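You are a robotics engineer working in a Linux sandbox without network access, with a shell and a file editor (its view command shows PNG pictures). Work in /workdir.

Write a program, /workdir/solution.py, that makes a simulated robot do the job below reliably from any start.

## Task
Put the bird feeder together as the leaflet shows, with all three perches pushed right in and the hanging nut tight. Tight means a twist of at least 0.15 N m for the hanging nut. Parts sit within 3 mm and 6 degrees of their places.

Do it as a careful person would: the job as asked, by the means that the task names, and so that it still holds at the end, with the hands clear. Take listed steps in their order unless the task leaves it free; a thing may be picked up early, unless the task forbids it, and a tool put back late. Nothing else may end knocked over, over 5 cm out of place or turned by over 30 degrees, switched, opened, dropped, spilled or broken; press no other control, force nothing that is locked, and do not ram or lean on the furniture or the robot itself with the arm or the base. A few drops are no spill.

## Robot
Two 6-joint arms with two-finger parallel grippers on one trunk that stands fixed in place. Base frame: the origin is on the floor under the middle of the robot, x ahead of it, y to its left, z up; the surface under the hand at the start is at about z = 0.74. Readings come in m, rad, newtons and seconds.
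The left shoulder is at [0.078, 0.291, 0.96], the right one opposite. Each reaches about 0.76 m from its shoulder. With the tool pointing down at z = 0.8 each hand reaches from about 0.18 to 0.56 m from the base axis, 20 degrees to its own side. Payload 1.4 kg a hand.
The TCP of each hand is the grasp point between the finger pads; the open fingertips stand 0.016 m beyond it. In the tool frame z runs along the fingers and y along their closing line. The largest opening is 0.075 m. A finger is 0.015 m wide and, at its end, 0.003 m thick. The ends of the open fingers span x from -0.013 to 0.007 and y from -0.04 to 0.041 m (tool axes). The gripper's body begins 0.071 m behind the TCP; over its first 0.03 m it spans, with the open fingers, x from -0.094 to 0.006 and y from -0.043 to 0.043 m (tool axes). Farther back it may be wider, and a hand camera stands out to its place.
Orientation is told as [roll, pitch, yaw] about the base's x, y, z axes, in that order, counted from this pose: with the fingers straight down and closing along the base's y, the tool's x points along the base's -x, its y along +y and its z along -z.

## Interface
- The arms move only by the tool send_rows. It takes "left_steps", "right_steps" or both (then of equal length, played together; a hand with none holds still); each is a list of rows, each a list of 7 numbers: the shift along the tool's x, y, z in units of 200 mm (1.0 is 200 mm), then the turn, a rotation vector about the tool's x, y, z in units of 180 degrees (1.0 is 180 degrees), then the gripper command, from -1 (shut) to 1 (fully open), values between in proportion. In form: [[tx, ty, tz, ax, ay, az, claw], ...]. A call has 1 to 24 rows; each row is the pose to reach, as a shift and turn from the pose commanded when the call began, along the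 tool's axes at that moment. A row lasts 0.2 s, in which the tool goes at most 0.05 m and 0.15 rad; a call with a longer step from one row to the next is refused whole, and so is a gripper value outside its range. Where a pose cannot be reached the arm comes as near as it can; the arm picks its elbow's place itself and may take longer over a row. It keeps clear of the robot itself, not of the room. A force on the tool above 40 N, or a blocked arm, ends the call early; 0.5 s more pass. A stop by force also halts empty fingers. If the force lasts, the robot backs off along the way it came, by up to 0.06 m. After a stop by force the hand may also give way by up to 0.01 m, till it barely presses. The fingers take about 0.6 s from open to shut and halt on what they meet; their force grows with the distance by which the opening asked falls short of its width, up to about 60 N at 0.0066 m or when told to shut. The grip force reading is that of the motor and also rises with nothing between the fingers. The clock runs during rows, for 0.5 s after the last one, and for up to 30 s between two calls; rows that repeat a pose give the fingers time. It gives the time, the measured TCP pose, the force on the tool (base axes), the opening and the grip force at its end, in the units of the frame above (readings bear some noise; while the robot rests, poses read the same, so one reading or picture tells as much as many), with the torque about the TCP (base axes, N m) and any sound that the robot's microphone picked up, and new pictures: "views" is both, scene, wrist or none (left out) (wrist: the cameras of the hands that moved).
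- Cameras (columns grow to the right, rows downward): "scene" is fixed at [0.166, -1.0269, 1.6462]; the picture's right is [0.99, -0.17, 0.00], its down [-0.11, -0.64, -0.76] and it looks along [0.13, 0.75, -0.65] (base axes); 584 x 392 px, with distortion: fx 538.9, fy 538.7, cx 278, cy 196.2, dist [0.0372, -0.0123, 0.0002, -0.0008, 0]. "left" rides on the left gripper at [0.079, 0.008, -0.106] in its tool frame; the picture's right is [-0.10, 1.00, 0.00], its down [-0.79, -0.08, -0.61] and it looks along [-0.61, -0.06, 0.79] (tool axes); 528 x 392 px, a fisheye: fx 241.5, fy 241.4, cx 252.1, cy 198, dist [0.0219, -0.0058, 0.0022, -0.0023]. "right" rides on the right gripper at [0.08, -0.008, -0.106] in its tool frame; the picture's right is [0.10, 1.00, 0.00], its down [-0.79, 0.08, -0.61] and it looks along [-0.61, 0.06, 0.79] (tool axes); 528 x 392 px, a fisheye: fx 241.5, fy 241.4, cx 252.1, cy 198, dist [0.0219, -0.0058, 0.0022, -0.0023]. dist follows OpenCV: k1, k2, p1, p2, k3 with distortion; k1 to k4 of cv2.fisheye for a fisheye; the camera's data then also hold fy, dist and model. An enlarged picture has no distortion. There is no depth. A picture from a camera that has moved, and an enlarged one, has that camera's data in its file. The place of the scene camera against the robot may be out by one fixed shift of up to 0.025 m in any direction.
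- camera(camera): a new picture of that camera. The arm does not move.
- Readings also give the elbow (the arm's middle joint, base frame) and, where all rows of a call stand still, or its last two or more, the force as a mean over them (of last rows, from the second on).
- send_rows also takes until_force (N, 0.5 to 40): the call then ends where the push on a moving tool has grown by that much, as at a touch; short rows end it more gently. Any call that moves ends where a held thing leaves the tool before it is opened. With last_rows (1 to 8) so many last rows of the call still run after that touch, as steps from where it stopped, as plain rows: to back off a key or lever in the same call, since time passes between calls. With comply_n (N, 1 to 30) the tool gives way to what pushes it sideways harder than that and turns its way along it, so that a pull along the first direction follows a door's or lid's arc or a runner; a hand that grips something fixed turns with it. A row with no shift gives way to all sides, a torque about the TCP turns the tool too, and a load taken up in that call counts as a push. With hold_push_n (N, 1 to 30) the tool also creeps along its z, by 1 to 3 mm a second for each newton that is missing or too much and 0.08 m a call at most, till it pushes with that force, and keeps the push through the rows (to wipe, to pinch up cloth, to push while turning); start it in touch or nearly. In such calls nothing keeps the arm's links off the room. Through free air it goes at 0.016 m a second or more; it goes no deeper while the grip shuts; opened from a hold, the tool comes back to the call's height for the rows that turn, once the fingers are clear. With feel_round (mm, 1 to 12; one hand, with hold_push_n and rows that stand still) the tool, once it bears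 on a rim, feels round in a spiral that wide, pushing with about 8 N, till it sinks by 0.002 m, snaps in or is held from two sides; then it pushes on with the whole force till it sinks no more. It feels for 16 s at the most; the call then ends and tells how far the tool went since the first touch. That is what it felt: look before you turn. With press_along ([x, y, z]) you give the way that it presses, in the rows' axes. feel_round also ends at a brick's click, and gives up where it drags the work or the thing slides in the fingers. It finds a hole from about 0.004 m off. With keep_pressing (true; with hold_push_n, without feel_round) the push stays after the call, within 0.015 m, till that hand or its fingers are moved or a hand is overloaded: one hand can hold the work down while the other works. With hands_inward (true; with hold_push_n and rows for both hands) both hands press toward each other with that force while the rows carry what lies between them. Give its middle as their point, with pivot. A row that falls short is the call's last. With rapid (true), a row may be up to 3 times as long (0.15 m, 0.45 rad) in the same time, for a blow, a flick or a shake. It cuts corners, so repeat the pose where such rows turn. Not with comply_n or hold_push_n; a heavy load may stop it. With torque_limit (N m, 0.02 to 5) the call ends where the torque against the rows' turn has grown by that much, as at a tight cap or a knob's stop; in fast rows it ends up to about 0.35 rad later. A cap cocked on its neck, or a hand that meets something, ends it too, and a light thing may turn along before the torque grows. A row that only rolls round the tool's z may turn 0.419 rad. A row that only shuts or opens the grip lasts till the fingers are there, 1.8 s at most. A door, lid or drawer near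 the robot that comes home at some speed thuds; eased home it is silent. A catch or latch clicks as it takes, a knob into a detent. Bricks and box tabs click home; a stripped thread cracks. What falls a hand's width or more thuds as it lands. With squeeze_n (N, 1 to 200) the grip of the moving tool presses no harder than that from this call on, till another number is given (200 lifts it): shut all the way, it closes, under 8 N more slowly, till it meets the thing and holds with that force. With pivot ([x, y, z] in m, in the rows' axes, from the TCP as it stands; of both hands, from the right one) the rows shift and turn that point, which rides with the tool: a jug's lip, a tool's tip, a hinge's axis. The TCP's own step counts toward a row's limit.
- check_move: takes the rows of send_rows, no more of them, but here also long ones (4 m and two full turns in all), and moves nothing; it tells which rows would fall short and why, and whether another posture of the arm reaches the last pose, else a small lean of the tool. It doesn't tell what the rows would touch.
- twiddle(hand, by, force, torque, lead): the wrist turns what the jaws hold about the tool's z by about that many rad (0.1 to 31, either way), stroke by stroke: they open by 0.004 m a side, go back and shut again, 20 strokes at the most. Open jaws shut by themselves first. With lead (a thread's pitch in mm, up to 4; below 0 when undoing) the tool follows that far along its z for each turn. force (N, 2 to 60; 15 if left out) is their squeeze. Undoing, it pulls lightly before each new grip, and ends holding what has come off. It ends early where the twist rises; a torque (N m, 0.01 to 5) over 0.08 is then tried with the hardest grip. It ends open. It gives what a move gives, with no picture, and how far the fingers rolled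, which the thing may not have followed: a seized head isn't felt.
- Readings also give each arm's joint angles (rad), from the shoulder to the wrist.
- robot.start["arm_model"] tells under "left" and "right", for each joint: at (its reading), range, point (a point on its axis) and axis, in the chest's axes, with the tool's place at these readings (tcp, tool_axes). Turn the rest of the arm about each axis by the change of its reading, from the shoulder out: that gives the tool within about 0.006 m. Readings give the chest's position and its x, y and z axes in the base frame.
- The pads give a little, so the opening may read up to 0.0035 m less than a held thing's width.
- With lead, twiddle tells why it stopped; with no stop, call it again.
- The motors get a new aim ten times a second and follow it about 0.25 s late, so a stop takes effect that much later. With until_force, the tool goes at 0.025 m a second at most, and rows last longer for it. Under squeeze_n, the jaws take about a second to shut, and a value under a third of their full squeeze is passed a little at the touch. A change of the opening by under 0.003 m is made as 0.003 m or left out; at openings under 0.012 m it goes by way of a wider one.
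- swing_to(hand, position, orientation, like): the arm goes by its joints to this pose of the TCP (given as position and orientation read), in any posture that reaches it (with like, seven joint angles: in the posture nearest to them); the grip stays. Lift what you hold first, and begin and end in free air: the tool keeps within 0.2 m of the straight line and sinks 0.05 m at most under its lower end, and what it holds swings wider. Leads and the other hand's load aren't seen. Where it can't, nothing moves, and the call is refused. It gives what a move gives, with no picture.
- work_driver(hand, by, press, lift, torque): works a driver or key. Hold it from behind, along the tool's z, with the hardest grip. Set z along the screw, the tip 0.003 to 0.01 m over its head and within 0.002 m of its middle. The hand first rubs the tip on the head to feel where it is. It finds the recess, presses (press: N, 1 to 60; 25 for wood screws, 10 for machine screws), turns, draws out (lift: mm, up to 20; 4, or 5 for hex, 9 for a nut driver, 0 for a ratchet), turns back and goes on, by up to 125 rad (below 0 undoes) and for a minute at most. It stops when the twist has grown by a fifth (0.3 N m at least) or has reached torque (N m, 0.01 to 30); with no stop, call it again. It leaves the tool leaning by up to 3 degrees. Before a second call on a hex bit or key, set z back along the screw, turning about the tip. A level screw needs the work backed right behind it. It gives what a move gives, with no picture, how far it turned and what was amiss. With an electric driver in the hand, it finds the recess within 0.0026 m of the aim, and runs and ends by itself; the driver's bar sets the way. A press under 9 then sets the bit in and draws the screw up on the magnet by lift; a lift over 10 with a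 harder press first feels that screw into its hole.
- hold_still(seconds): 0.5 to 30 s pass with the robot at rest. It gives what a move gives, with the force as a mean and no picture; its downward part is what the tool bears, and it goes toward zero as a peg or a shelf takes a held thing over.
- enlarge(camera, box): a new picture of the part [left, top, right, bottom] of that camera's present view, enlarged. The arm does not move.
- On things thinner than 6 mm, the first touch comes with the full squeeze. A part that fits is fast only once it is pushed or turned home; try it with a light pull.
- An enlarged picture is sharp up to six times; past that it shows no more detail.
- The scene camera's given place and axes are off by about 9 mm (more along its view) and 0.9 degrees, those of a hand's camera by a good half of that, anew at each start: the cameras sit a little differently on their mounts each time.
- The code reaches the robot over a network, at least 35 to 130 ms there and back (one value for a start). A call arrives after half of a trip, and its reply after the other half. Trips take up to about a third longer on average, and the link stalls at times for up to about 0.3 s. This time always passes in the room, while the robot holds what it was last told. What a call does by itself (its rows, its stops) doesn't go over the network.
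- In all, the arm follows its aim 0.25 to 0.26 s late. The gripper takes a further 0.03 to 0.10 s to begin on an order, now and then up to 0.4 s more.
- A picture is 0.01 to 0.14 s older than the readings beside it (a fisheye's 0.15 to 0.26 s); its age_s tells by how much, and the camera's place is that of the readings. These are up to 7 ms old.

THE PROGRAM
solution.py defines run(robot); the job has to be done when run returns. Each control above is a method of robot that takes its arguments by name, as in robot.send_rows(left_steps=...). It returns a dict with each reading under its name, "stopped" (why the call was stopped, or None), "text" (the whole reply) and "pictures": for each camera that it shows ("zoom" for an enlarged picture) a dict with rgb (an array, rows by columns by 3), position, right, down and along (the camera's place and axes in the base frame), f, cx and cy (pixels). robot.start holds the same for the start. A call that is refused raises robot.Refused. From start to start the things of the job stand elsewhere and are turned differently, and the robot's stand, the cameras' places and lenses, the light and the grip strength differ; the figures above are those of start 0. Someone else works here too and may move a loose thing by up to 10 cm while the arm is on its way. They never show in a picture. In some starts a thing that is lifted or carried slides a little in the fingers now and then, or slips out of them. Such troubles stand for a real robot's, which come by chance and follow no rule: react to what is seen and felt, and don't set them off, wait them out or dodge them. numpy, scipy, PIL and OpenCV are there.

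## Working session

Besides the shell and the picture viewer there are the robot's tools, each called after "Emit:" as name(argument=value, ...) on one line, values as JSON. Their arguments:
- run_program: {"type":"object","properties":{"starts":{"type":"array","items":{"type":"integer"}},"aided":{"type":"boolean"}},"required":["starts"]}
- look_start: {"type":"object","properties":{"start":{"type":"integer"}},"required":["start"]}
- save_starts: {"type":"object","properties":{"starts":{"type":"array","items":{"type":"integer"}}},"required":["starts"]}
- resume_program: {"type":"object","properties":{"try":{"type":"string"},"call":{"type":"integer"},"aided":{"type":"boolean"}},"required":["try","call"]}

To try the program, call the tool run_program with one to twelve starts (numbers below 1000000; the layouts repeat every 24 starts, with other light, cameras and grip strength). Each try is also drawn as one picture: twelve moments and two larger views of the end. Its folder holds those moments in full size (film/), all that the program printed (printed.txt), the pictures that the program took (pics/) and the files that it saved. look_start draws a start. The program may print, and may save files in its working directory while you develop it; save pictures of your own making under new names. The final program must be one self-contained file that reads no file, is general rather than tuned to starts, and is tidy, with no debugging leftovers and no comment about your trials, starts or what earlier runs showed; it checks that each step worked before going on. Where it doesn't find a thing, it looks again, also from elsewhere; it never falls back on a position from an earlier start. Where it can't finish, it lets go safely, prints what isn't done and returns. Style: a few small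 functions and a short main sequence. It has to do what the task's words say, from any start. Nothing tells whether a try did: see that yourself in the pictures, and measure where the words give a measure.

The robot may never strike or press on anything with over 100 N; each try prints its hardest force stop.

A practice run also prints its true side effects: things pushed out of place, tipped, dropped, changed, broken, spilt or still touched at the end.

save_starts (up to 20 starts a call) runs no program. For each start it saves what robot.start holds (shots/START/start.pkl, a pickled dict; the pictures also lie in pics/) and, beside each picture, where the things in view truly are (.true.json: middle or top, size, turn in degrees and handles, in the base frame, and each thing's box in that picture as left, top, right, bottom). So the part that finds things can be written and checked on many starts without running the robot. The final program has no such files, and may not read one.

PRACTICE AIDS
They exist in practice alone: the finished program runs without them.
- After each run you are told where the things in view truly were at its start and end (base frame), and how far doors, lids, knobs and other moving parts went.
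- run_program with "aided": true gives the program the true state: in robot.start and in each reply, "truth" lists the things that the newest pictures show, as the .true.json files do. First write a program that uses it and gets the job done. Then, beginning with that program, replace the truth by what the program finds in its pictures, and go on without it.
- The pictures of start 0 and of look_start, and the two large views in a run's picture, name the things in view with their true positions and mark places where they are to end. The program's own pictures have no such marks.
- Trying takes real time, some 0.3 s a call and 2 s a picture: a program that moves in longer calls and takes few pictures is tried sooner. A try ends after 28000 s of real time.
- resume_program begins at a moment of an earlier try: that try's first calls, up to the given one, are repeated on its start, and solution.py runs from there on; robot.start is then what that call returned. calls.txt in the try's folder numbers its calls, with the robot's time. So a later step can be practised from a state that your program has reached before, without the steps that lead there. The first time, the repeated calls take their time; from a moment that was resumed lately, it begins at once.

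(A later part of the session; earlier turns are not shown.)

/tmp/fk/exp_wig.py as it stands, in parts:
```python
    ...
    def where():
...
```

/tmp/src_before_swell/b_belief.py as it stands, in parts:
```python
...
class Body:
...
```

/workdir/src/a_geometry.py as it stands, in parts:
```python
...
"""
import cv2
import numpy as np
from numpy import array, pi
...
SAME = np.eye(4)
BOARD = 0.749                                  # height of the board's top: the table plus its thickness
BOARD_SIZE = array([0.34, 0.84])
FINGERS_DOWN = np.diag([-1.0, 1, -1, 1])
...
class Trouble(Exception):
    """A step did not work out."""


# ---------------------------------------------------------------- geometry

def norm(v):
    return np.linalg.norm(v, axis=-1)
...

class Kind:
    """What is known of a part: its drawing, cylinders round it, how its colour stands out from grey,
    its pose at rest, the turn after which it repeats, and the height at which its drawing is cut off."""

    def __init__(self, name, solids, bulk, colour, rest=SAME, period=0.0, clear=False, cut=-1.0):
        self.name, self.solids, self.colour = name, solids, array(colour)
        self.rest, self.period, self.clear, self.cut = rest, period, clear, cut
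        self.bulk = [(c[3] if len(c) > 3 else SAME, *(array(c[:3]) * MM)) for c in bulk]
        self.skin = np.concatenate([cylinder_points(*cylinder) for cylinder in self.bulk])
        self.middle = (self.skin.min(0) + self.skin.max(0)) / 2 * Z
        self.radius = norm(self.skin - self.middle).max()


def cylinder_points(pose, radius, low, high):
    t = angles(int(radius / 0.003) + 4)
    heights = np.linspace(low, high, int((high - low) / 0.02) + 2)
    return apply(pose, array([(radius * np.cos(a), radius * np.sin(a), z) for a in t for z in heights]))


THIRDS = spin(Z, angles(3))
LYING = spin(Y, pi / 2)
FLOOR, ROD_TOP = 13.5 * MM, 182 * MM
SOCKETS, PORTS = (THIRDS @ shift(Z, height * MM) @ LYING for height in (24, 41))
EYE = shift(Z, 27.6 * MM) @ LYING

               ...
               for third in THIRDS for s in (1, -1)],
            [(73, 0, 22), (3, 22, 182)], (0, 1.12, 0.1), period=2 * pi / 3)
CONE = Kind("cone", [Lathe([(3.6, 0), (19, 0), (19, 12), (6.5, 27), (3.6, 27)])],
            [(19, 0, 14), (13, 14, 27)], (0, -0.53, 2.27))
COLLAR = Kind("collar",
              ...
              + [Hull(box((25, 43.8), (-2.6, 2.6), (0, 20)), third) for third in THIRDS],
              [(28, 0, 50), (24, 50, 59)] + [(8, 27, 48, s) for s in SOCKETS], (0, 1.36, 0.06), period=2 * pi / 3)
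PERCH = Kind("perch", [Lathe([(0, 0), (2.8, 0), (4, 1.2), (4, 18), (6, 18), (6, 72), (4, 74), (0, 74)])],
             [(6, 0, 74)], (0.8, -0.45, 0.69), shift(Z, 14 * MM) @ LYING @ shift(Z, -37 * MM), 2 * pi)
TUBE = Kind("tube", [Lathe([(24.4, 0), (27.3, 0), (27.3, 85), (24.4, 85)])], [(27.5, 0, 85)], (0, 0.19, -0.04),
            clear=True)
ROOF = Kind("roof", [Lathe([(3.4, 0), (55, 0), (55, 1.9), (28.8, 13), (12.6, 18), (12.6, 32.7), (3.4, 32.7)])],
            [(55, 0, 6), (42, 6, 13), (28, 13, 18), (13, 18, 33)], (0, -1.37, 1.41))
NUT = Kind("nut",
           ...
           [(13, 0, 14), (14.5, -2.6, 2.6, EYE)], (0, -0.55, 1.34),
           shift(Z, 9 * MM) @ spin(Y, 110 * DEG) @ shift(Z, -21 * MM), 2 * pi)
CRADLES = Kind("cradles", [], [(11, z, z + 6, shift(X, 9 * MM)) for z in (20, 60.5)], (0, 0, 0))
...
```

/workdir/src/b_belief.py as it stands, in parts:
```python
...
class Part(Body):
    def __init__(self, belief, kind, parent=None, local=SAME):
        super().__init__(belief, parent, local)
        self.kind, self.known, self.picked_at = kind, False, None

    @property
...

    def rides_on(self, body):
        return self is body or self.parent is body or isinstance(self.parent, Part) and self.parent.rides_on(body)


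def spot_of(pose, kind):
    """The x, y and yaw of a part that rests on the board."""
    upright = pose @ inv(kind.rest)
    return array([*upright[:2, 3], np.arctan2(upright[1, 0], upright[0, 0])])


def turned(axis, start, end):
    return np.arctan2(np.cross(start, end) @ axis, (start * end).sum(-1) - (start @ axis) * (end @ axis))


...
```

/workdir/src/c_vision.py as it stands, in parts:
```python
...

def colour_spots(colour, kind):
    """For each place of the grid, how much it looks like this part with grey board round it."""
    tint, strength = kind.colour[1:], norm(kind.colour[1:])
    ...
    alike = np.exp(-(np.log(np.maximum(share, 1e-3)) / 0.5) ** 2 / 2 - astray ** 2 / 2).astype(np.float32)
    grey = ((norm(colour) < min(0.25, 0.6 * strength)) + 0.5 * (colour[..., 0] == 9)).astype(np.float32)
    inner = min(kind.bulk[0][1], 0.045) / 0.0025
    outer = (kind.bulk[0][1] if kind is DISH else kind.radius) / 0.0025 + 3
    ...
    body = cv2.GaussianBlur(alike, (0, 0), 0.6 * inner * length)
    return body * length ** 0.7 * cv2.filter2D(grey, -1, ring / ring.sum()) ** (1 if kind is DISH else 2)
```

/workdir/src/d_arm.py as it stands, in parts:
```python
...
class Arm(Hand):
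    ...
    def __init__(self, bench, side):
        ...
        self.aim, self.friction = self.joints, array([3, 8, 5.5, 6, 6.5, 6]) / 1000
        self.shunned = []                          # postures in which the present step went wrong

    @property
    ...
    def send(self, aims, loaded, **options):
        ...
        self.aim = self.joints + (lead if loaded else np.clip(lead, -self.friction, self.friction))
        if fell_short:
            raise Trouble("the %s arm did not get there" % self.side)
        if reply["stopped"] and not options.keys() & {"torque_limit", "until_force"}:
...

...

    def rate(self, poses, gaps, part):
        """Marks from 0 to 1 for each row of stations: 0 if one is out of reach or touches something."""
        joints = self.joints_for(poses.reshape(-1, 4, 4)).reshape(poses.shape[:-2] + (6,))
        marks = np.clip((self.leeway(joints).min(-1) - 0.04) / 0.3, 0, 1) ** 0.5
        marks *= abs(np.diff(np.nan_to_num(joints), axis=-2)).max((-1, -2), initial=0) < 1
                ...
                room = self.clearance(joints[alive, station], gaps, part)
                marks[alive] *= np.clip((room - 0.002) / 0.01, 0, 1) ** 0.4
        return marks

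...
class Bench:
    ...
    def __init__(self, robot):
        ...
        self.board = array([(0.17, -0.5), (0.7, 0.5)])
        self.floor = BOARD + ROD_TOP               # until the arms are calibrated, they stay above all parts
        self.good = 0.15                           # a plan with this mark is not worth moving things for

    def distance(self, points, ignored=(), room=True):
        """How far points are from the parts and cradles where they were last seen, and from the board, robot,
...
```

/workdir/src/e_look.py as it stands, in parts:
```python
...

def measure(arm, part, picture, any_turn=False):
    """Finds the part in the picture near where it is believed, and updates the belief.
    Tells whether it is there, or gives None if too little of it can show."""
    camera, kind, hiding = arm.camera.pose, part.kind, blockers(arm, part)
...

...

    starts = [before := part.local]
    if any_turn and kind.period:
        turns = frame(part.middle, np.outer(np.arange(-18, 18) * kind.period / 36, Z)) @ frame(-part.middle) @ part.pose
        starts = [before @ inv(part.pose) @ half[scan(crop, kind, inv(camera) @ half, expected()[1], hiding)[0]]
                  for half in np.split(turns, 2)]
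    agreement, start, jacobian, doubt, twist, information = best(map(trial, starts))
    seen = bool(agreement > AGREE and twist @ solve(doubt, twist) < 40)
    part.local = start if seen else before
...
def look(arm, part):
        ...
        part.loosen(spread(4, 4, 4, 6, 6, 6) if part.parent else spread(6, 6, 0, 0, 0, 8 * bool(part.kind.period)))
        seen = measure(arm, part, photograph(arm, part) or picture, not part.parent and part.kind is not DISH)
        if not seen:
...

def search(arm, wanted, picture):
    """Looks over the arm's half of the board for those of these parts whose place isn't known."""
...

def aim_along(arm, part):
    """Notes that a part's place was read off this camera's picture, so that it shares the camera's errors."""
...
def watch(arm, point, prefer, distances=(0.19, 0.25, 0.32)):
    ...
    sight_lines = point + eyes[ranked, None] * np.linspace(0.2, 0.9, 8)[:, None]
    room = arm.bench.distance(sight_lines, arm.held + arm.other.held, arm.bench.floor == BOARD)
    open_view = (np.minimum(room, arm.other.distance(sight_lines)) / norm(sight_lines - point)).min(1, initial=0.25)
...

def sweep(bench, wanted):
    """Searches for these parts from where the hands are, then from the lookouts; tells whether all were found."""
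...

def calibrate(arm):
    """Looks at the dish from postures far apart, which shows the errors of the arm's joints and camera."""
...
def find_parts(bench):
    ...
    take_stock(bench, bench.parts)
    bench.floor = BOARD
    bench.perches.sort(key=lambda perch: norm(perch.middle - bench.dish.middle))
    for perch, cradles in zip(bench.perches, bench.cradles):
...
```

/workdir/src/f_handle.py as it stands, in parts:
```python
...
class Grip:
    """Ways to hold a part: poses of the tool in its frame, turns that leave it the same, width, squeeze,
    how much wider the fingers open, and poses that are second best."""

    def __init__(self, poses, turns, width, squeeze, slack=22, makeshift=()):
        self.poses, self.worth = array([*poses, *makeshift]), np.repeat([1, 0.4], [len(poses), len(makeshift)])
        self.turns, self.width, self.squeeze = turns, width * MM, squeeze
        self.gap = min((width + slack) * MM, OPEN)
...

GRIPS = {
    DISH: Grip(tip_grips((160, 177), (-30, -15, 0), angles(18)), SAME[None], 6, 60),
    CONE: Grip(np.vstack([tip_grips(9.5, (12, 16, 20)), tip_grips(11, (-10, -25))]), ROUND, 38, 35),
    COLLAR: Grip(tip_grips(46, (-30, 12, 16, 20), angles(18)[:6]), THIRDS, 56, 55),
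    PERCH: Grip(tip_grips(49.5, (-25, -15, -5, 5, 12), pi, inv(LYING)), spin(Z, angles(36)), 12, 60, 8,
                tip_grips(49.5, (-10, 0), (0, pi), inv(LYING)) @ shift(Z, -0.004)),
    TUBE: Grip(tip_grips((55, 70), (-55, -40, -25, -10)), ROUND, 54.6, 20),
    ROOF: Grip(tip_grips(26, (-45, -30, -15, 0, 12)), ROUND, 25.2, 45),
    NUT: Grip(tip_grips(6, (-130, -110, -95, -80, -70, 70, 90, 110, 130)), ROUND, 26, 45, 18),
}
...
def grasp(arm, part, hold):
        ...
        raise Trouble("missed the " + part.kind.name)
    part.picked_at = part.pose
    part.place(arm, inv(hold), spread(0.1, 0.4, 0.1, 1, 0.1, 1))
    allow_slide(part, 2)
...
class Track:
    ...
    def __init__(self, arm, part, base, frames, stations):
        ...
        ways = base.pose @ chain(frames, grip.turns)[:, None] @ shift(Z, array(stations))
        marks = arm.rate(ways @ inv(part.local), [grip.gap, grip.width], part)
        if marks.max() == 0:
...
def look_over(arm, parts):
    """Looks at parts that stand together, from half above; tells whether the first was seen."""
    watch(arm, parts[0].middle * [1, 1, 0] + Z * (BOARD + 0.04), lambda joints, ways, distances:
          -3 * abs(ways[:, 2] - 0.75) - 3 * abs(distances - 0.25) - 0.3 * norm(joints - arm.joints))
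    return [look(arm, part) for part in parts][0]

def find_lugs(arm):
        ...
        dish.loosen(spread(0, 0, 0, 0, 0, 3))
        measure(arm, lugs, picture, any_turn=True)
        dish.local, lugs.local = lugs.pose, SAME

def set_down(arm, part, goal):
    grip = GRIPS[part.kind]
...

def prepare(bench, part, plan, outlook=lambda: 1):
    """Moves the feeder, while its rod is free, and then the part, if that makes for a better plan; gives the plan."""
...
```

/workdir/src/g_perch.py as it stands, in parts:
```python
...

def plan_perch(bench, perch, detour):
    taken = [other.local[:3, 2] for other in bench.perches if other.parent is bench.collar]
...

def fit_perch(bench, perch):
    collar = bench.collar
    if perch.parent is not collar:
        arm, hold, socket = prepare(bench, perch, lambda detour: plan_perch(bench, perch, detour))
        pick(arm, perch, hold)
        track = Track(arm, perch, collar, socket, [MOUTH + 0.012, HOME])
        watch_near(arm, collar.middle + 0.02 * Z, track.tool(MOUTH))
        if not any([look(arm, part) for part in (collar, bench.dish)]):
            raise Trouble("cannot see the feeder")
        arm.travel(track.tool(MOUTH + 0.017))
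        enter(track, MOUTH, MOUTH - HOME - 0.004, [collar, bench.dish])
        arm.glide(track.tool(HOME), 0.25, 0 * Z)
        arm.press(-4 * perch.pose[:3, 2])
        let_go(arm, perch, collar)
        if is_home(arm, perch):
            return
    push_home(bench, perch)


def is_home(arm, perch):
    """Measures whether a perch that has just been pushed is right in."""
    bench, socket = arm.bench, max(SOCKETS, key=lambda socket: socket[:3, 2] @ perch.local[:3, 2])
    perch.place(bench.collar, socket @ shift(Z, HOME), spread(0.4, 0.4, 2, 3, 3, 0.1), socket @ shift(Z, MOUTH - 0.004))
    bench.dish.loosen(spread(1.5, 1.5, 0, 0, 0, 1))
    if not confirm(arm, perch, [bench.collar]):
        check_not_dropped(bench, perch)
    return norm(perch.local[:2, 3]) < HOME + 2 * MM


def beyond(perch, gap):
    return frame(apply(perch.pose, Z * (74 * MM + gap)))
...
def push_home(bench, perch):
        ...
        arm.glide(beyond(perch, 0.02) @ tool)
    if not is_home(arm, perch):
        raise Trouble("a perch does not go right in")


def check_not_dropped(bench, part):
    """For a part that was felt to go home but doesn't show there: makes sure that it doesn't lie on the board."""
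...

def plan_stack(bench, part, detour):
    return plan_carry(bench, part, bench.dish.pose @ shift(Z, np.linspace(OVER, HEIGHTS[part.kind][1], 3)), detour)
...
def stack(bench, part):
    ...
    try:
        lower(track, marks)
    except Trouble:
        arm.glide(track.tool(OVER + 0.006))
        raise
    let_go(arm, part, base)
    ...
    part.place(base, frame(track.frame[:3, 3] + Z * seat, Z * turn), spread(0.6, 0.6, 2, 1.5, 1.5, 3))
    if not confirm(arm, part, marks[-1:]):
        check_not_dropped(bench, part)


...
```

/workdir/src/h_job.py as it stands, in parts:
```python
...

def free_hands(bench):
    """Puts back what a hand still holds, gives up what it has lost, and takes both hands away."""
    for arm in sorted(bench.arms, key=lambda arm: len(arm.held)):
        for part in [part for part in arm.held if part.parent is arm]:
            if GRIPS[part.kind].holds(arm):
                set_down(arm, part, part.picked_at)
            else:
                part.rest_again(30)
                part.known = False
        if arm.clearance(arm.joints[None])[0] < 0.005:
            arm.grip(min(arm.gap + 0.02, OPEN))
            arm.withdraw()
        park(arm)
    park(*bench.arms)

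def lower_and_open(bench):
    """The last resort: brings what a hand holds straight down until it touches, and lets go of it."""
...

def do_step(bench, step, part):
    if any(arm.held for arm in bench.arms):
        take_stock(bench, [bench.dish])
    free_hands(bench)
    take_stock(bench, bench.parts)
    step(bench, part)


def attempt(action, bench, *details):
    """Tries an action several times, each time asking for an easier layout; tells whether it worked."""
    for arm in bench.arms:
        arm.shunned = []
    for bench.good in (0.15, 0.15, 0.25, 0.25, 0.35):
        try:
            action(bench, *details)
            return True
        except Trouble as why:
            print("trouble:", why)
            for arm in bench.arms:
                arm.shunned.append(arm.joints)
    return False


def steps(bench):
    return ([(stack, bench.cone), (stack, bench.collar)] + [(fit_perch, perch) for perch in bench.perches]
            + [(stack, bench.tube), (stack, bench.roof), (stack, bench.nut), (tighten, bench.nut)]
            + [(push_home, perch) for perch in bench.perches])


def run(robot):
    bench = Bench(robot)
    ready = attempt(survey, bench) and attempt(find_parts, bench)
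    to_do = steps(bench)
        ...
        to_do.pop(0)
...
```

View /workdir/pics/m.png

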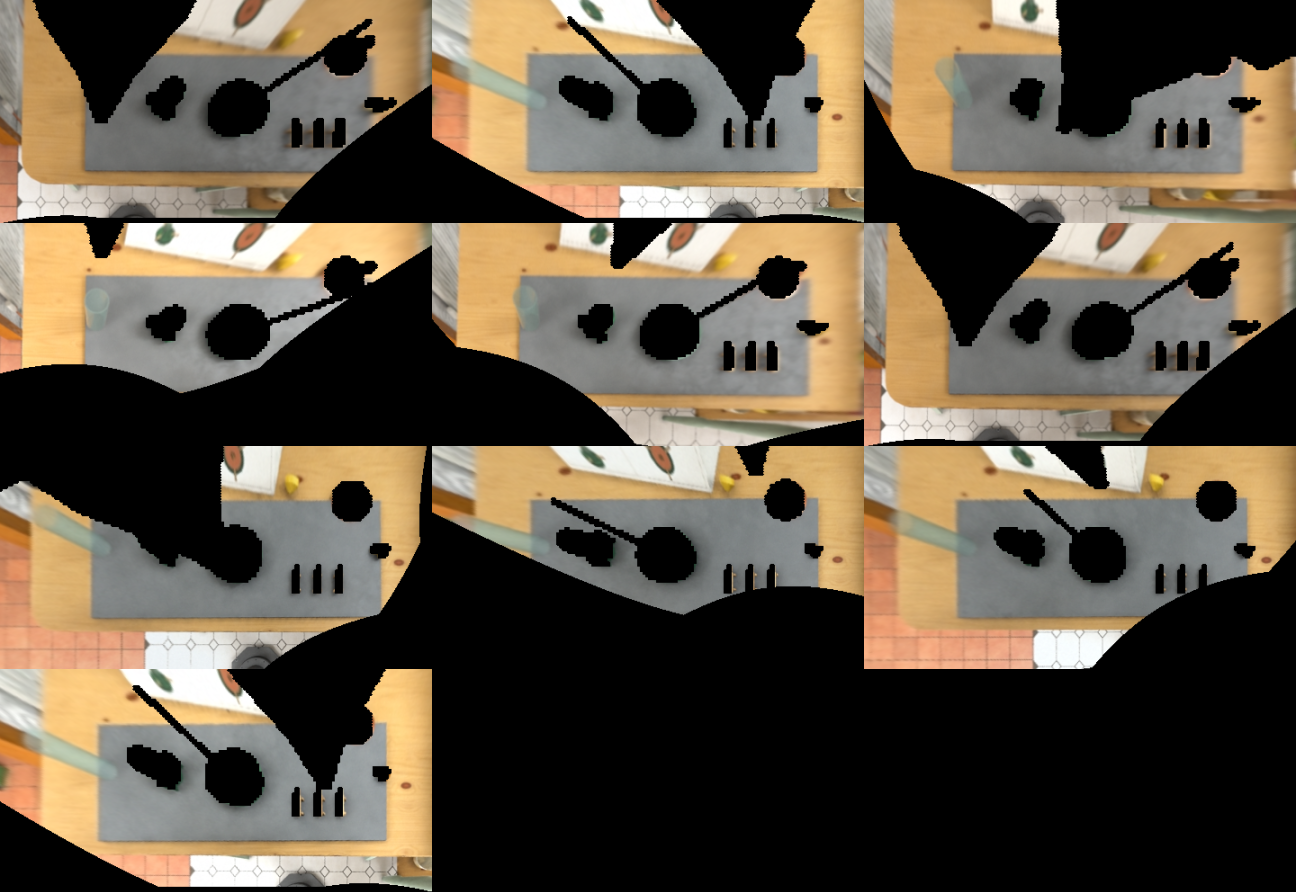

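```bash
cd /workdir && grep -h "board \[" runs/06[156]*/log.txt runs/05[78]*/log.txt | cut -c1-80; cp -r src /tmp/src_before_stray; cat > /tmp/e.py <<'E'
import sys; sys.path.insert(0,'dev'); from ed import *
# geometry
sub('a_geometry.py','''BOARD = 0.749                                  # height of the board's top: the table plus its thickness
''','''TABLE, BOARD = 0.74, 0.749                     # heights of their tops
''','''    """A step did not work out."""
''','''    """A step did not work out."""


class Slip(Trouble):
    """A part has slipped out of the fingers."""
''')
cut('a_geometry.py','class Kind:','def cylinder_points','''class Kind:
    """What is known of a part: its drawing, cylinders round it, how its colour stands out from grey,
    its pose at rest, the tilts at which it may lie after a fall, the turn after which it repeats,
    and the height at which its drawing is cut off."""

    def __init__(self, name, solids, bulk, colour, rest=SAME, falls=(), period=0.0, clear=False, cut=-1.0):
        self.name, self.solids, self.colour, self.bulk = name, solids, array(colour), [cylinder(*c) for c in bulk]
        self.rest, self.falls, self.period, self.clear, self.cut = rest, array(falls) * DEG, period, clear, cut
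        self.skin = np.concatenate([cylinder_points(*c[:4]) for c in self.bulk])
        self.middle = (self.skin.min(0) + self.skin.max(0)) / 2 * Z
        self.radius = norm(self.skin - self.middle).max()

    def lying(self, tilt):
        """The pose at this tilt in which it touches the ground below its middle."""
        pose = spin(Y, tilt) @ frame(-self.middle)
        outline = np.vstack([solid.edges(X, 2 * MM)[0] for solid in self.solids])
        return shift(Z, -apply(pose, outline)[:, 2].min()) @ pose


def cylinder(radius, low, high, pose=SAME, bore=-1000):
    return pose, radius * MM, low * MM, high * MM, bore * MM


''')
sub('a_geometry.py','[(73, 0, 22), (3, 22, 182)]','[(73, 0, 13), (73, 13, 22, SAME, 62), (3, 13, 182)]',
'(0, -0.53, 2.27))','(0, -0.53, 2.27), falls=(0, 90, 130, 180))',
'''for s in SOCKETS], (0, 1.36, 0.06), period=2 * pi / 3)''','''for s in SOCKETS], (0, 1.36, 0.06),
              falls=(0, -30, -90, 180), period=2 * pi / 3)''',
'shift(Z, -37 * MM), 2 * pi)','shift(Z, -37 * MM), (90, 72, 108), 2 * pi)',
'''            clear=True)''','''            falls=(0, 90), clear=True)''',
'(0, -1.37, 1.41))','(0, -1.37, 1.41), falls=(0, 25, 144, 180))',
'shift(Z, -21 * MM), 2 * pi)','shift(Z, -21 * MM), (110, 0), 2 * pi)')
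# belief
sub('b_belief.py','''        self.kind, self.known, self.picked_at = kind, False, None
''','''        self.kind, self.known, self.strayed, self.picked_at = kind, False, False, None
''','''    def rides_on(self, body):''','''    def lose(self):
        """Notes that the part is not where it was believed, and may have fallen."""
        self.rest_again(30)
        self.known, self.strayed = False, len(self.kind.falls) > 0

    def rides_on(self, body):''')
cut('b_belief.py','def spot_of','def turned','''def spot_of(pose, kind):
    """The x, y and yaw of a part that rests on the board."""
    x, y, _ = pose[:3, 0 if kind.rest is SAME else 2]
    return array([*apply(pose, kind.middle)[:2], np.arctan2(y, x)])


''')
# vision
sub('c_vision.py','''def colour_spots(colour, kind):
    """For each place of the grid, how much it looks like this part with grey board round it."""''','''def colour_spots(colour, kind, anywhere):
    """For each place of the grid, how much it looks like this part, with grey board or else any other colour round it."""''',
'''    grey = ((norm(colour) < min(0.25, 0.6 * strength)) + 0.5 * (colour[..., 0] == 9)).astype(np.float32)
''','''    ground = 1 - alike if anywhere else norm(colour) < min(0.25, 0.6 * strength)
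    ground = np.where(colour[..., 0] == 9, 0.5, ground).astype(np.float32)
''','cv2.filter2D(grey, -1,','cv2.filter2D(ground, -1,')
# arm
sub('d_arm.py','''        self.shunned = []                          # postures in which the present step went wrong
''','''        self.shunned, self.gripped = [], 0.0       # postures in which the present step went wrong; the width held
''','''        if fell_short:
''','''        for part in self.held:
            if part.parent is self and (self.gap < 0.6 * self.gripped or "left the tool" in reply["text"]):
                part.lose()
                raise Slip("the %s slipped out" % part.kind.name)
        if fell_short:
''','''    def rate(self, poses, gaps, part):
        """Marks from 0 to 1 for each row of stations: 0 if one is out of reach or touches something."""''',
'''    def rate(self, poses, gaps, part, slack=0.0):
        """Marks from 0 to 1 for each row of stations: 0 if one is out of reach or touches something.
        A plan that is under way may have some slack."""''','- 0.04) / 0.3, 0, 1)','- 0.04 + 5 * slack) / 0.3, 0, 1)','(room - 0.002) / 0.01','(room - 0.002 + slack) / 0.01',
'''        self.floor = BOARD + ROD_TOP               # until the arms are calibrated, they stay above all parts
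''','''        self.calibrated = False                    # until then, the arms stay above all parts
''')
cut('d_arm.py','    def distance(self, points, ignored=(), room=True):',None,'''    def ground(self, points):
        """The height of the board, or of the table beside it, under these points."""
        return np.where((abs(points[..., :2] - self.board.mean(0)) < BOARD_SIZE / 2 + 0.01).all(-1), BOARD, TABLE)

    def room(self, points):
        """How far points are from the ground, the robot, the side tables, and the leaflet behind the board."""
        (x, y, z), foot = points.T, self.board[1, 0] + 0.015 if self.calibrated else 0.515
        for u, v, _ in (part.middle for part in self.parts if part.known and part.strayed):
            foot = np.maximum(foot, u + 0.03 - 3 * (y - v) ** 2)
        leaflet = np.maximum(0.9 * (foot - x) + 0.43 * (z - BOARD), z - 1.01)
        robot = [norm(points - np.clip(points, *corners)) for corners in (self.PLATFORM, self.POST)]
        floor = self.ground(points) if self.calibrated else BOARD + ROD_TOP
        return np.min([z - floor + 0.0015, leaflet, np.maximum(self.SIDES - abs(y), z - 0.98), *robot], 0)

    def distance(self, points, ignored=(), room=True):
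        """How far points are from the parts and cradles where they were last seen, and from the room.
        Long distances come out too short."""
        cylinders = [(part.pose @ pose, *sizes) for part in self.parts + self.cradles
                     if part not in ignored for pose, *sizes in part.kind.bulk]
        shape, points = points.shape[:-1], points.reshape(-1, 3)
        least = self.room(points) if room else np.full(len(points), np.inf)
        for pose, radius, low, high, bore in cylinders:
            away = cdist(apply(pose, Z[None] * (low + high) / 2), points)[0] - np.hypot(radius, (high - low) / 2)
            near = np.flatnonzero(away < np.minimum(least, 0.075))
            u, v, w = apply(inv(pose), points[near]).T
            out, beyond = np.maximum(np.hypot(u, v) - radius, bore - np.hypot(u, v)), np.maximum(low - w, w - high)
            away[near] = np.where((out > 0) & (beyond > 0), np.hypot(out, beyond), np.maximum(out, beyond))
            least = np.minimum(least, away)
        return least.reshape(shape)
''')
# looking
sub('e_look.py','''def measure(arm, part, picture, any_turn=False):
    """Finds the part in the picture near where it is believed, and updates the belief.
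    Tells whether it is there, or gives None if too little of it can show."""''','''def turnings(pose, kind):
    """Stacks of the poses that come from turning this one about the vertical."""
    middle, period = apply(pose, kind.middle), kind.period if abs(pose[2, 2]) > 0.98 else 2 * pi
    turns = frame(middle, np.outer(np.arange(-18, 18) * period / 36, Z)) @ frame(-middle) @ pose
    return np.split(turns, 2) if period else [turns[:1]]


def measure(arm, part, picture, turning=()):
    """Finds the part in the picture near where it is believed, or in any turn of some poses, and updates the belief.
    Tells whether it is there, or gives None if too little of it can show."""''',
'''    starts = [before := part.local]
    if any_turn and kind.period:
        turns = frame(part.middle, np.outer(np.arange(-18, 18) * kind.period / 36, Z)) @ frame(-part.middle) @ part.pose
        starts = [before @ inv(part.pose) @ half[scan(crop, kind, inv(camera) @ half, expected()[1], hiding)[0]]
                  for half in np.split(turns, 2)]
    agreement, start, jacobian, doubt, twist, information = best(map(trial, starts))
''','''    before = part.local
    starts = [before @ inv(part.pose) @ stack[scan(crop, kind, inv(camera) @ stack, expected()[1], hiding)[0]]
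              for pose in turning for stack in turnings(pose, kind)]
    agreement, start, jacobian, doubt, twist, information = best(map(trial, starts or [before]))
''','''or picture, not part.parent and part.kind is not DISH)''','''or picture, [part.pose] * (not part.parent and part.kind is not DISH))''',
'arm.bench.floor == BOARD)','arm.bench.calibrated)','    bench.floor = BOARD\n','    bench.calibrated = True\n')
cut('e_look.py','def search(arm','def aim_along','''def likely_places(arm, part, picture):
    """The two places at which the picture best shows a part's colour: on the arm's half of the board, or,
    for a part that has strayed, also beside the board, in the dish, and below where it was last."""
    bench, kind = arm.bench, part.kind
    height = 0.015 if kind is DISH else apply(kind.rest, kind.middle)[2]
    hiding = [(solids, pose) for solids, pose in blockers(arm) if not part.strayed or solids is not DISH.solids]
    spots = colour_spots(from_above(picture, arm.camera.pose, height, hiding, bench.board), kind, part.strayed)
    outside = (abs(GRID - bench.board.mean(0)) - np.ptp(bench.board, axis=0) / 2).max(-1)
    ignored = [other for other in bench.parts if other.rides_on(part) or not other.known] + bench.cradles
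    if part.strayed:
        spots *= np.clip(0.8 - 5 * outside, 0, 1)
        spots += 0.3 * np.exp(-(norm(GRID - part.middle[:2]) / 0.04) ** 2)
        ignored.append(bench.dish)
    else:
        spots[(outside > 0.03) | (GRID[..., 1] * arm.outward < -0.01 - kind.radius)] = 0
    spots[bench.distance(np.dstack([GRID, np.full(spots.shape, BOARD + 0.015)]), ignored, False) < 0.006] = 0
    for _ in range(2):
        if spots.max() > 0.12:
            yield (place := GRID.reshape(-1, 2)[spots.argmax()])
            spots[norm(GRID - place) < max(0.03, 0.7 * kind.radius)] = 0


def try_place(arm, part, place):
    """Tells whether a part shows near this place: at rest on the board, or lying anyhow if it has strayed."""
    kind = part.kind
    part.rest(*place, spot_of(part.pose, kind)[2], 4 + 0.12 * kind.radius / MM)
    poses = [part.pose]
    if part.strayed:
        ground = arm.bench.ground(place) + FLOOR * (norm(place - arm.bench.dish.middle[:2]) < 0.06)
        poses = [frame((*place, ground)) @ kind.lying(tilt) for tilt in kind.falls]
        part.place(None, poses[0], spread(10, 10, 5, 7, 7, 10))
    aim_along(arm, part)
    close = photograph(arm, part)
    return bool(close and measure(arm, part, close, poses))


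def examine(bench, part):
    """Makes out from close by how a part that has strayed lies; tells whether a look from another side bears it out."""
    arm, sides = nearest(bench, part), []
    park(arm.other)
    for _ in range(3):
        watch_over(arm, part.middle, sides)
        if sides and look(arm, part):
            return all(norm(other.middle - part.middle) > 0.011 for other in bench.perches if other.known and other is not part)
        if not try_place(arm, part, part.middle[:2]):
            break
        sides.append(unit(arm.camera.pose[:3, 3] - part.middle))
    return False


def search(arm, wanted):
    """Looks from where the hand is for those of these parts whose place isn't known."""
    picture = photograph(arm)
    for part in wanted:
        last_seen = part.parent, part.local
        for place in [] if part.known else list(likely_places(arm, part, picture)):
            part.known = try_place(arm, part, place) and (not part.strayed or examine(arm.bench, part))
            if part.known:
                break
            part.parent, part.local = last_seen
        if part.known and part.strayed and last_seen[1] is not part.local:
            picture = photograph(arm)


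''')
cut('e_look.py','def sweep(bench','def calibrate','''def watch_over(arm, point, sides=()):
    """Brings the camera to see a point from half above, and not from these sides."""
    def prefer(joints, ways, distances):
        alike = (ways @ np.reshape(sides, (-1, 3)).T).max(1, initial=0.75)
        return -3 * abs(ways[:, 2] - 0.75) - 3 * abs(distances - 0.25) - 0.3 * norm(joints - arm.joints) - 6 * alike

    return watch(arm, point, prefer)


def nearest(bench, part):
    return min(bench.arms, key=lambda arm: norm(arm.linkage.points[0] - part.middle))


def sweep(bench, wanted):
    """Searches for these parts over where they were lost, from where the hands are, and from the lookouts;
    tells whether all were found."""
    for part in wanted:
        if part.strayed and not part.known and watch_over(arm := nearest(bench, part), part.middle):
            search(arm, [part])
    views = [(arm, None) for arm in bench.arms] + [(arm, pose) for arm in bench.arms for pose in lookouts(arm)[::-1]]
    for arm, pose in views:
        if all(part.known for part in wanted):
            break
        if pose is not None:
            park(arm.other)
            arm.try_travel(pose)
        search(arm, wanted)
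    return all(part.known for part in wanted)


def take_stock(bench, parts):
    """Looks whether those of these parts that are loose are still where they were, and finds those that aren't."""
    for part in parts:
        if part.known and part.parent is None:
            arm = min(bench.arms, key=lambda arm: norm(arm.pose[:3, 3] - part.middle))
            riders = [rider for rider in (bench.roof, bench.collar) if rider.parent is part]
            if look(arm, part) is False and not any(
                    look(eye, thing) for eye, thing in [(arm.other, part)] + [(arm, rider) for rider in riders]):
                part.lose()
    if not sweep(bench, parts):
        raise Trouble("cannot find the " + next(part.kind.name for part in parts if not part.known))


''')
# handling
sub('f_handle.py','''    how much wider the fingers open, and poses that are second best."""

    def __init__(self, poses, turns, width, squeeze, slack=22, makeshift=()):
        self.poses, self.worth = array([*poses, *makeshift]), np.repeat([1, 0.4], [len(poses), len(makeshift)])
''','''    how much wider the fingers open, poses that are second best, and poses for a part that has fallen over."""

    def __init__(self, poses, turns, width, squeeze, slack=22, makeshift=(), righting=()):
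        self.poses, self.worth = array([*poses, *makeshift]), np.repeat([1, 0.4], [len(poses), len(makeshift)])
        self.righting = array([*poses, *righting])
''','''GRIPS = {''','''def side_grips(heights, tilts):
    """Tip grips in which the hand leans toward the part's x, with its camera on top or below."""
    return np.vstack([tip_grips(heights, tilts), tip_grips(heights, -array(tilts), pi)])


GRIPS = {''','''ROUND, 38, 35),''','''ROUND, 38, 35,
               righting=side_grips(6, (40, 50, 65, 75, 85, 95, 110, 135))),''','THIRDS, 56, 55),','''THIRDS, 56, 55,
                 righting=side_grips((30, 46), (45, 60, 75, 90, 135))),''','ROUND, 54.6, 20),','ROUND, 54.6, 20, righting=side_grips(55, (45, 60, 75))),',
'ROUND, 26, 45, 18),','''ROUND, 26, 45, 18,
              righting=side_grips(6, (25, 40))),''',
'''    part.picked_at = part.pose
''','''    part.picked_at, arm.gripped = None if part.strayed else part.pose, arm.gap
''','marks = arm.rate(ways @ inv(part.local), [grip.gap, grip.width], part)','marks = arm.rate(ways @ inv(part.local), [grip.gap, grip.width], part, 4 * MM)',
'''    watch(arm, parts[0].middle * [1, 1, 0] + Z * (BOARD + 0.04), lambda joints, ways, distances:
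          -3 * abs(ways[:, 2] - 0.75) - 3 * abs(distances - 0.25) - 0.3 * norm(joints - arm.joints))
''','''    watch_over(arm, parts[0].middle * [1, 1, 0] + Z * (BOARD + 0.04))
''','measure(arm, lugs, picture, any_turn=True)','measure(arm, lugs, picture, [lugs.pose])')
cut('f_handle.py','def set_down','def prepare','''def set_down(arm, part, goals):
    """Sets a held part down at the easiest of these poses."""
    grip = GRIPS[part.kind]
    goals = chain(goals, grip.turns)
    marks = arm.rate(from_over(goals[:, None]) @ inv(part.local), [grip.gap, grip.width], part, 4 * MM)
    goal = goals[marks.argmax()]
    arm.travel(shift(Z, 0.02) @ goal @ inv(part.local))
    allow_slide(part, 2)
    look(arm, part)
    arm.settle(shift(Z, 0.006) @ goal @ inv(part.local), 2 * MM)
    arm.glide(shift(Z, -0.002) @ goal @ inv(part.local), 0.15)
    let_go(arm, part, None)
    part.rest_again(5)
    part.strayed = False
    if not look_over(arm, [other for other in (arm.bench.collar,) if other.parent is part] + [part]):
        part.lose()
        take_stock(arm.bench, [part])


def any_spots(bench):
    return bench.dice.uniform([bench.board[0, 0], -0.35, -pi], [bench.board[1, 0], 0.35, pi], (900, 3))


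def free_places(bench, part, spots, tilt=None):
    """The poses for those spots (x, y, yaw) at which a part, with all that rides on it, would stand free on the board:
    at rest, or at this tilt."""
    rest = part.kind.lying(np.arccos(part.kind.rest[2, 2]) if tilt is None else tilt)
    load = [other for other in bench.parts if other.known and other.rides_on(part)]
    skin = apply(rest @ inv(part.pose), np.vstack([apply(other.pose, other.kind.skin) for other in load]))
    skin = np.vstack([skin * [share, share, 1] for share in (0.3, 0.65, 1)])
    on_board = (abs(spots[:, :2] - bench.board.mean(0)) < BOARD_SIZE / 2 - 0.6 * part.kind.bulk[0][1] - 0.015).all(1)
    poses = frame(spots[on_board] * [1, 1, 0] + Z * BOARD, spots[on_board] * Z)
    standing = apply(poses, skin[skin[:, 2] < 0.09])
    room = np.minimum(bench.distance(standing, load, room=False), bench.distance(standing + 0.03 * Z, load))
    return poses[room.min(1, initial=1) > 0.012] @ rest


def arrange(bench, part, mark):
    """Moves a part to the place on the board that gets the best mark, unless its mark is good already."""
    here, spots, top, chosen = part.local, any_spots(bench), 1.5 * mark(), None
    for _ in range(3 * int(top < 1.5 * bench.good)):
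        for goal in free_places(bench, part, spots)[:120]:
            part.local = goal
            worth = mark()
            part.local = here
            if worth > top:
                ease, arm, hold = plan_carry(bench, part, from_over(goal))
                if worth * ease ** 0.3 > top:
                    top, chosen = worth * ease ** 0.3, (arm, hold, goal)
        spots = bench.dice.normal(spot_of(chosen[2], part.kind), [0.02, 0.02, 0.25], (25, 3)) if chosen else any_spots(bench)
    if chosen:
        arm, hold, goal = chosen
        pick(arm, part, hold, 0.02)
        set_down(arm, part, goal)
        park(arm)


def is_amiss(bench, part):
    """Whether a part has fallen over, or into the dish."""
    tilt = np.arccos(np.clip(part.pose[2, 2], -1, 1)) - np.arccos(part.kind.rest[2, 2])
    return part.strayed and not part.parent and (abs(tilt) > 10 * DEG or norm((part.middle - bench.dish.middle)[:2]) < 0.08)


def pick_up_fallen(bench, part):
    """Sets a part that is amiss back on the board: at rest, or leaning so little that it rights itself,
    or else at least in a better place to do so."""
    kind, holds, plans = part.kind, GRIPS[part.kind].righting, []
    takes = [rate_grasps(arm, part, holds).max(0) for arm in bench.arms]
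    leans = [lean * DEG for lean in (20, 35, 50) if kind.rest is SAME and lean < 25 + 30 * (kind in (CONE, ROOF))]
    for rank, tilt in enumerate([None, *leans, *(fall for fall in kind.falls if kind.rest is SAME and abs(fall) > 1)]):
        for goal in free_places(bench, part, any_spots(bench), tilt)[:40]:
            for arm, take in zip(bench.arms, takes):
                if take.any():
                    marks = rate_ways(arm, part, from_over(goal), holds[take > 0]).max(0) * take[take > 0]
                    worth = marks.max() * 0.4 ** rank / (1 + 3 * norm(goal[:2, 3] - part.middle[:2]))
                    plans.append((worth, arm, holds[take > 0][marks.argmax()], goal))
    if not any(plan[0] for plan in plans):
        raise Trouble("cannot pick up the fallen " + kind.name)
    _, arm, hold, goal = best(plans)
    on_rod = norm((part.middle - bench.dish.middle)[:2]) < 0.02
    pick(arm, part, hold, BOARD + ROD_TOP + 0.01 - part.pose[2, 3] if on_rod else 0.045)
    set_down(arm, part, goal)
    park(arm)


''')
# fitting
cut('g_perch.py','def fit_perch','def beyond','''def fit_perch(bench, perch):
    collar = bench.collar
    if perch.parent is not collar:
        arm, hold, socket = prepare(bench, perch, lambda detour: plan_perch(bench, perch, detour))
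        pick(arm, perch, hold)
        track = Track(arm, perch, collar, socket, [MOUTH + 0.012, HOME])
        watch_near(arm, collar.middle + 0.02 * Z, track.tool(MOUTH))
        if not any([look(arm, part) for part in (collar, bench.dish)]):
            raise Trouble("cannot see the feeder")
        arm.travel(track.tool(MOUTH + 0.017))
        with suppress(Slip):
            enter(track, MOUTH, MOUTH - HOME - 0.004, [collar, bench.dish])
            arm.glide(track.tool(HOME), 0.25, 0 * Z)
            arm.press(-4 * perch.pose[:3, 2])
        let_go(arm, perch, collar)
        if is_home(arm, perch, socket):
            return
    push_home(bench, perch)


def is_home(arm, perch, socket):
    """Measures whether a perch that has just been pushed is right in."""
    bench = arm.bench
    perch.place(bench.collar, socket @ shift(Z, HOME), spread(0.4, 0.4, 3, 3, 3, 0.1), socket @ shift(Z, MOUTH - 0.004))
    bench.dish.loosen(spread(1.5, 1.5, 0, 0, 0, 1))
    return check_seat(arm, perch, [bench.collar], array([4, 4, 15]) * MM)[2] < 2 * MM


''')
sub('g_perch.py','''    if not is_home(arm, perch):
''','''    if not is_home(arm, perch, max(SOCKETS, key=lambda socket: socket[:3, 2] @ perch.local[:3, 2])):
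''')
cut('g_perch.py','def check_not_dropped','def plan_stack','')
sub('g_perch.py','''def plan_perch(''','''def check_seat(arm, part, marks, limits):
    """Makes sure that a part is within these limits of its seat, where it is believed, and gives how far off it is.
    One that was felt to go home need not show there, if it shows nowhere else."""
    base, seat, felt = part.parent, part.local, part.known
    part.known = True
    if not confirm(arm, part, marks):
        part.lose()
        if not sweep(arm.bench, [part]):
            if not felt:
                raise Trouble("cannot find the " + part.kind.name)
            part.place(base, seat, spread(1, 1, 1, 2, 2, 5))
        part.attach(base)
    off = inv(seat) @ part.local
    askew = off[2, 2] < np.cos(9 * DEG) or part.kind is COLLAR and abs(wrap(turned(Z, X, off[:3, 0]), COLLAR.period)) > 7 * DEG
    part.known, part.strayed = True, bool(askew or (abs(off[:3, 3]) > limits).any())
    if part.strayed:
        part.attach(None)
        raise Trouble("the %s is not in its place" % part.kind.name)
    return off[:3, 3]


def plan_perch(''','''    try:
        lower(track, marks)
    except Trouble:
''','''    try:
        with suppress(Slip):
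            lower(track, marks)
    except Trouble:
''','''    if not confirm(arm, part, marks[-1:]):
        check_not_dropped(bench, part)
''','''    check_seat(arm, part, marks[-1:], 4.5 * MM)
''')
sub('a_geometry.py','import cv2\n','from contextlib import suppress\n\nimport cv2\n')
cut('h_job.py','def free_hands','def lower_and_open','''def free_hands(bench):
    """Puts back what a hand still holds, and takes both hands away."""
    for arm in sorted(bench.arms, key=lambda arm: len(arm.held)):
        for part in [part for part in arm.held if part.parent is arm]:
            set_down(arm, part, free_places(bench, part, any_spots(bench))[:40] if part.picked_at is None else part.picked_at)
        if arm.clearance(arm.joints[None])[0] < 0.005:
            arm.grip(min(arm.gap + 0.02, OPEN))
            arm.withdraw()
        park(arm)
    park(*bench.arms)


''')
cut('h_job.py','def do_step','def run','''def do_step(bench, step, part):
    if any(arm.held for arm in bench.arms):
        take_stock(bench, [bench.dish])
    free_hands(bench)
    take_stock(bench, bench.parts)
    for fallen in bench.parts * 3:
        if is_amiss(bench, fallen):
            pick_up_fallen(bench, fallen)
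    step(bench, part)


def attempt(action, bench, *details):
    """Tries an action several times, by and by asking for an easier layout; tells whether it worked."""
    for arm in bench.arms:
        arm.shunned = []
    for bench.good in (0.15, 0.15, 0.15, 0.25, 0.25, 0.35, 0.35):
        try:
            action(bench, *details)
            return True
        except Trouble as why:
            print("trouble:", why)
            for arm in bench.arms:
                arm.shunned += [] if isinstance(why, Slip) else [arm.joints]
    return False


def steps(bench):
    """The leaflet's steps; at the end the perches are pushed home once more."""
    perches = [(fit_perch, perch) for perch in bench.perches]
    return [(stack, bench.cone), (stack, bench.collar), *perches, (stack, bench.tube), (stack, bench.roof),
            (stack, bench.nut), (tighten, bench.nut), *perches]


''')
E
python3 /tmp/e.py && python3 build.py && grep -n "floor\b\|any_turn\|check_not" src/*.py dev/fake.py dev/full.py dev/harness.py | cut -c1-150; sed -n 40,80p dev/fake.py; cut -c1-220 /tmp/fk/out.txt
```

```text
  75  123.4 board [[0.15, -0.348], [0.49, 0.492]]
  71  123.3 board [[0.15, -0.348], [0.49, 0.492]]
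  70  136.6 board [[0.305, -0.478], [0.645, 0.362]]
  57  114.7 board [[0.36, -0.493], [0.7, 0.347]]
  64  113.4 board [[0.148, -0.345], [0.488, 0.495]]
src/c_vision.py:75:        floor = 0.01 + 0.025 * norm(colour)
src/c_vision.py:76:        power = (gx ** 2 + gy ** 2).sum(-1) + floor ** 2
src/c_vision.py:78:        fade = np.sqrt(cx ** 2 + cy ** 2 + (2 * floor) ** 2)
src/d_arm.py:276:        floor = self.ground(points) if self.calibrated else BOARD + ROD_TOP
src/d_arm.py:277:        return np.min([z - floor + 0.0015, leaflet, np.maximum(self.SIDES - abs(y), z - 0.98), *robot], 0)
dev/fake.py:35:    b.board=array([perch[0][0]+.069,perch[0][1]+.172])+np.outer((-.5,.5),BOARD_SIZE); b.floor=BOARD
dev/full.py:13:trace('set_down',lambda a,p,g:'%s %s %s'%(a.side,p.kind.name,g[:2,3])); trace('grasp',lambda a,p,h:'%s %s'%(a.side,p.kind.name)); trace
    f=getattr(F,name)
    def g(*a,**k):
        t=time.time(); r=f(*a,**k); s=fmt(a,r,time.time()-t)
        if s: notes.append(s)
        return r
    setattr(F,name,g)
wrapf('set_down',lambda a,r,t:'[%s>%.2f,%.2f]'%(a[1].kind.name[:4],*a[2][:2,3]))
wrapf('prepare',lambda a,r,t:'%s:%s%.2f%s'%(a[1].kind.name[:3],r[0].side[0].upper(),a[2](0)[0],'(%ds)'%t if t>20 else ''))
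F.look=lambda arm,part:True; F.find_lugs=lambda arm:None; F.print=lambda s:notes.append('!!'+s); G.moves=False; G.quiet=True
def job(n,seed=0):
    b=setup(n,seed); notes.clear(); t=time.time()
    for step,part in F.steps(b):
        for b.good in (.15,.3):
            try:
                F.free_hands(b); notes.extend(['turn:%.2f'%F.plan_turning(b)[0]] if step is F.tighten else []); dump(b,f'/tmp/fk_{n}.pkl'); getattr(F,step.__name__)(b,part); break
            except Trouble as e: notes.append('!!%s(%s)'%(e,traceback.extract_tb(e.__traceback__)[-3:][0].name))
        else: break
    else:
        try: F.free_hands(b)
        except Trouble as e: notes.append('!!end %s'%e)
    print(n,' '.join(notes),'| %d calls %ds'%(G.n,time.time()-t),flush=True)
if __name__=='__main__':
    for n in sys.argv[1:]: job(int(n)%24,int(n)//24)
0 con:L0.41 col:L0.65 per:R0.25 [dish>0.43,0.01] per:R0.25(20s) [dish>0.28,0.05] per:R0.25 tub:L1.00 [dish>0.34,-0.08] roo:R0.75(30s) nut:R0.15 turn:0.62 | 344 calls 74s
1 con:L0.30 [dish>0.32,0.33] col:L0.59 per:L0.22 per:L0.20 [dish>0.49,0.10] per:R0.25 tub:L1.00 [dish>0.36,0.35] roo:L0.75(26s) [nut>0.30,-0.02] nut:L0.33 turn:0.71 | 356 calls 65s
2 con:L0.38 col:L0.31 per:R0.45 per:L0.26 [dish>0.35,0.06] per:R0.46 tub:L1.00 roo:R0.71 nut:R0.23 turn:0.19 | 306 calls 19s
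3 con:L0.34 [dish>0.40,0.18] col:L0.59 per:R0.45 per:L0.37 [dish>0.45,0.13] per:R0.45 tub:L1.00 [dish>0.39,0.01] roo:R0.71 [nut>0.53,-0.34] nut:R0.41 turn:0.62 | 353 calls 59s
4 con:L0.26 col:L0.44 per:R0.25 per:L0.21 [dish>0.48,0.14] per:R0.25 tub:L1.00 [dish>0.36,-0.06] roo:R0.75(26s) nut:R0.37 turn:0.68 | 333 calls 49s
5 [dish>0.28,-0.01] [cone>0.38,0.04] con:R0.41(23s) col:L0.48 per:L0.25 per:R0.20 [dish>0.42,0.22] per:R0.25 tub:L1.00 roo:L0.69 nut:R0.45 turn:0.78 | 337 calls 43s
```

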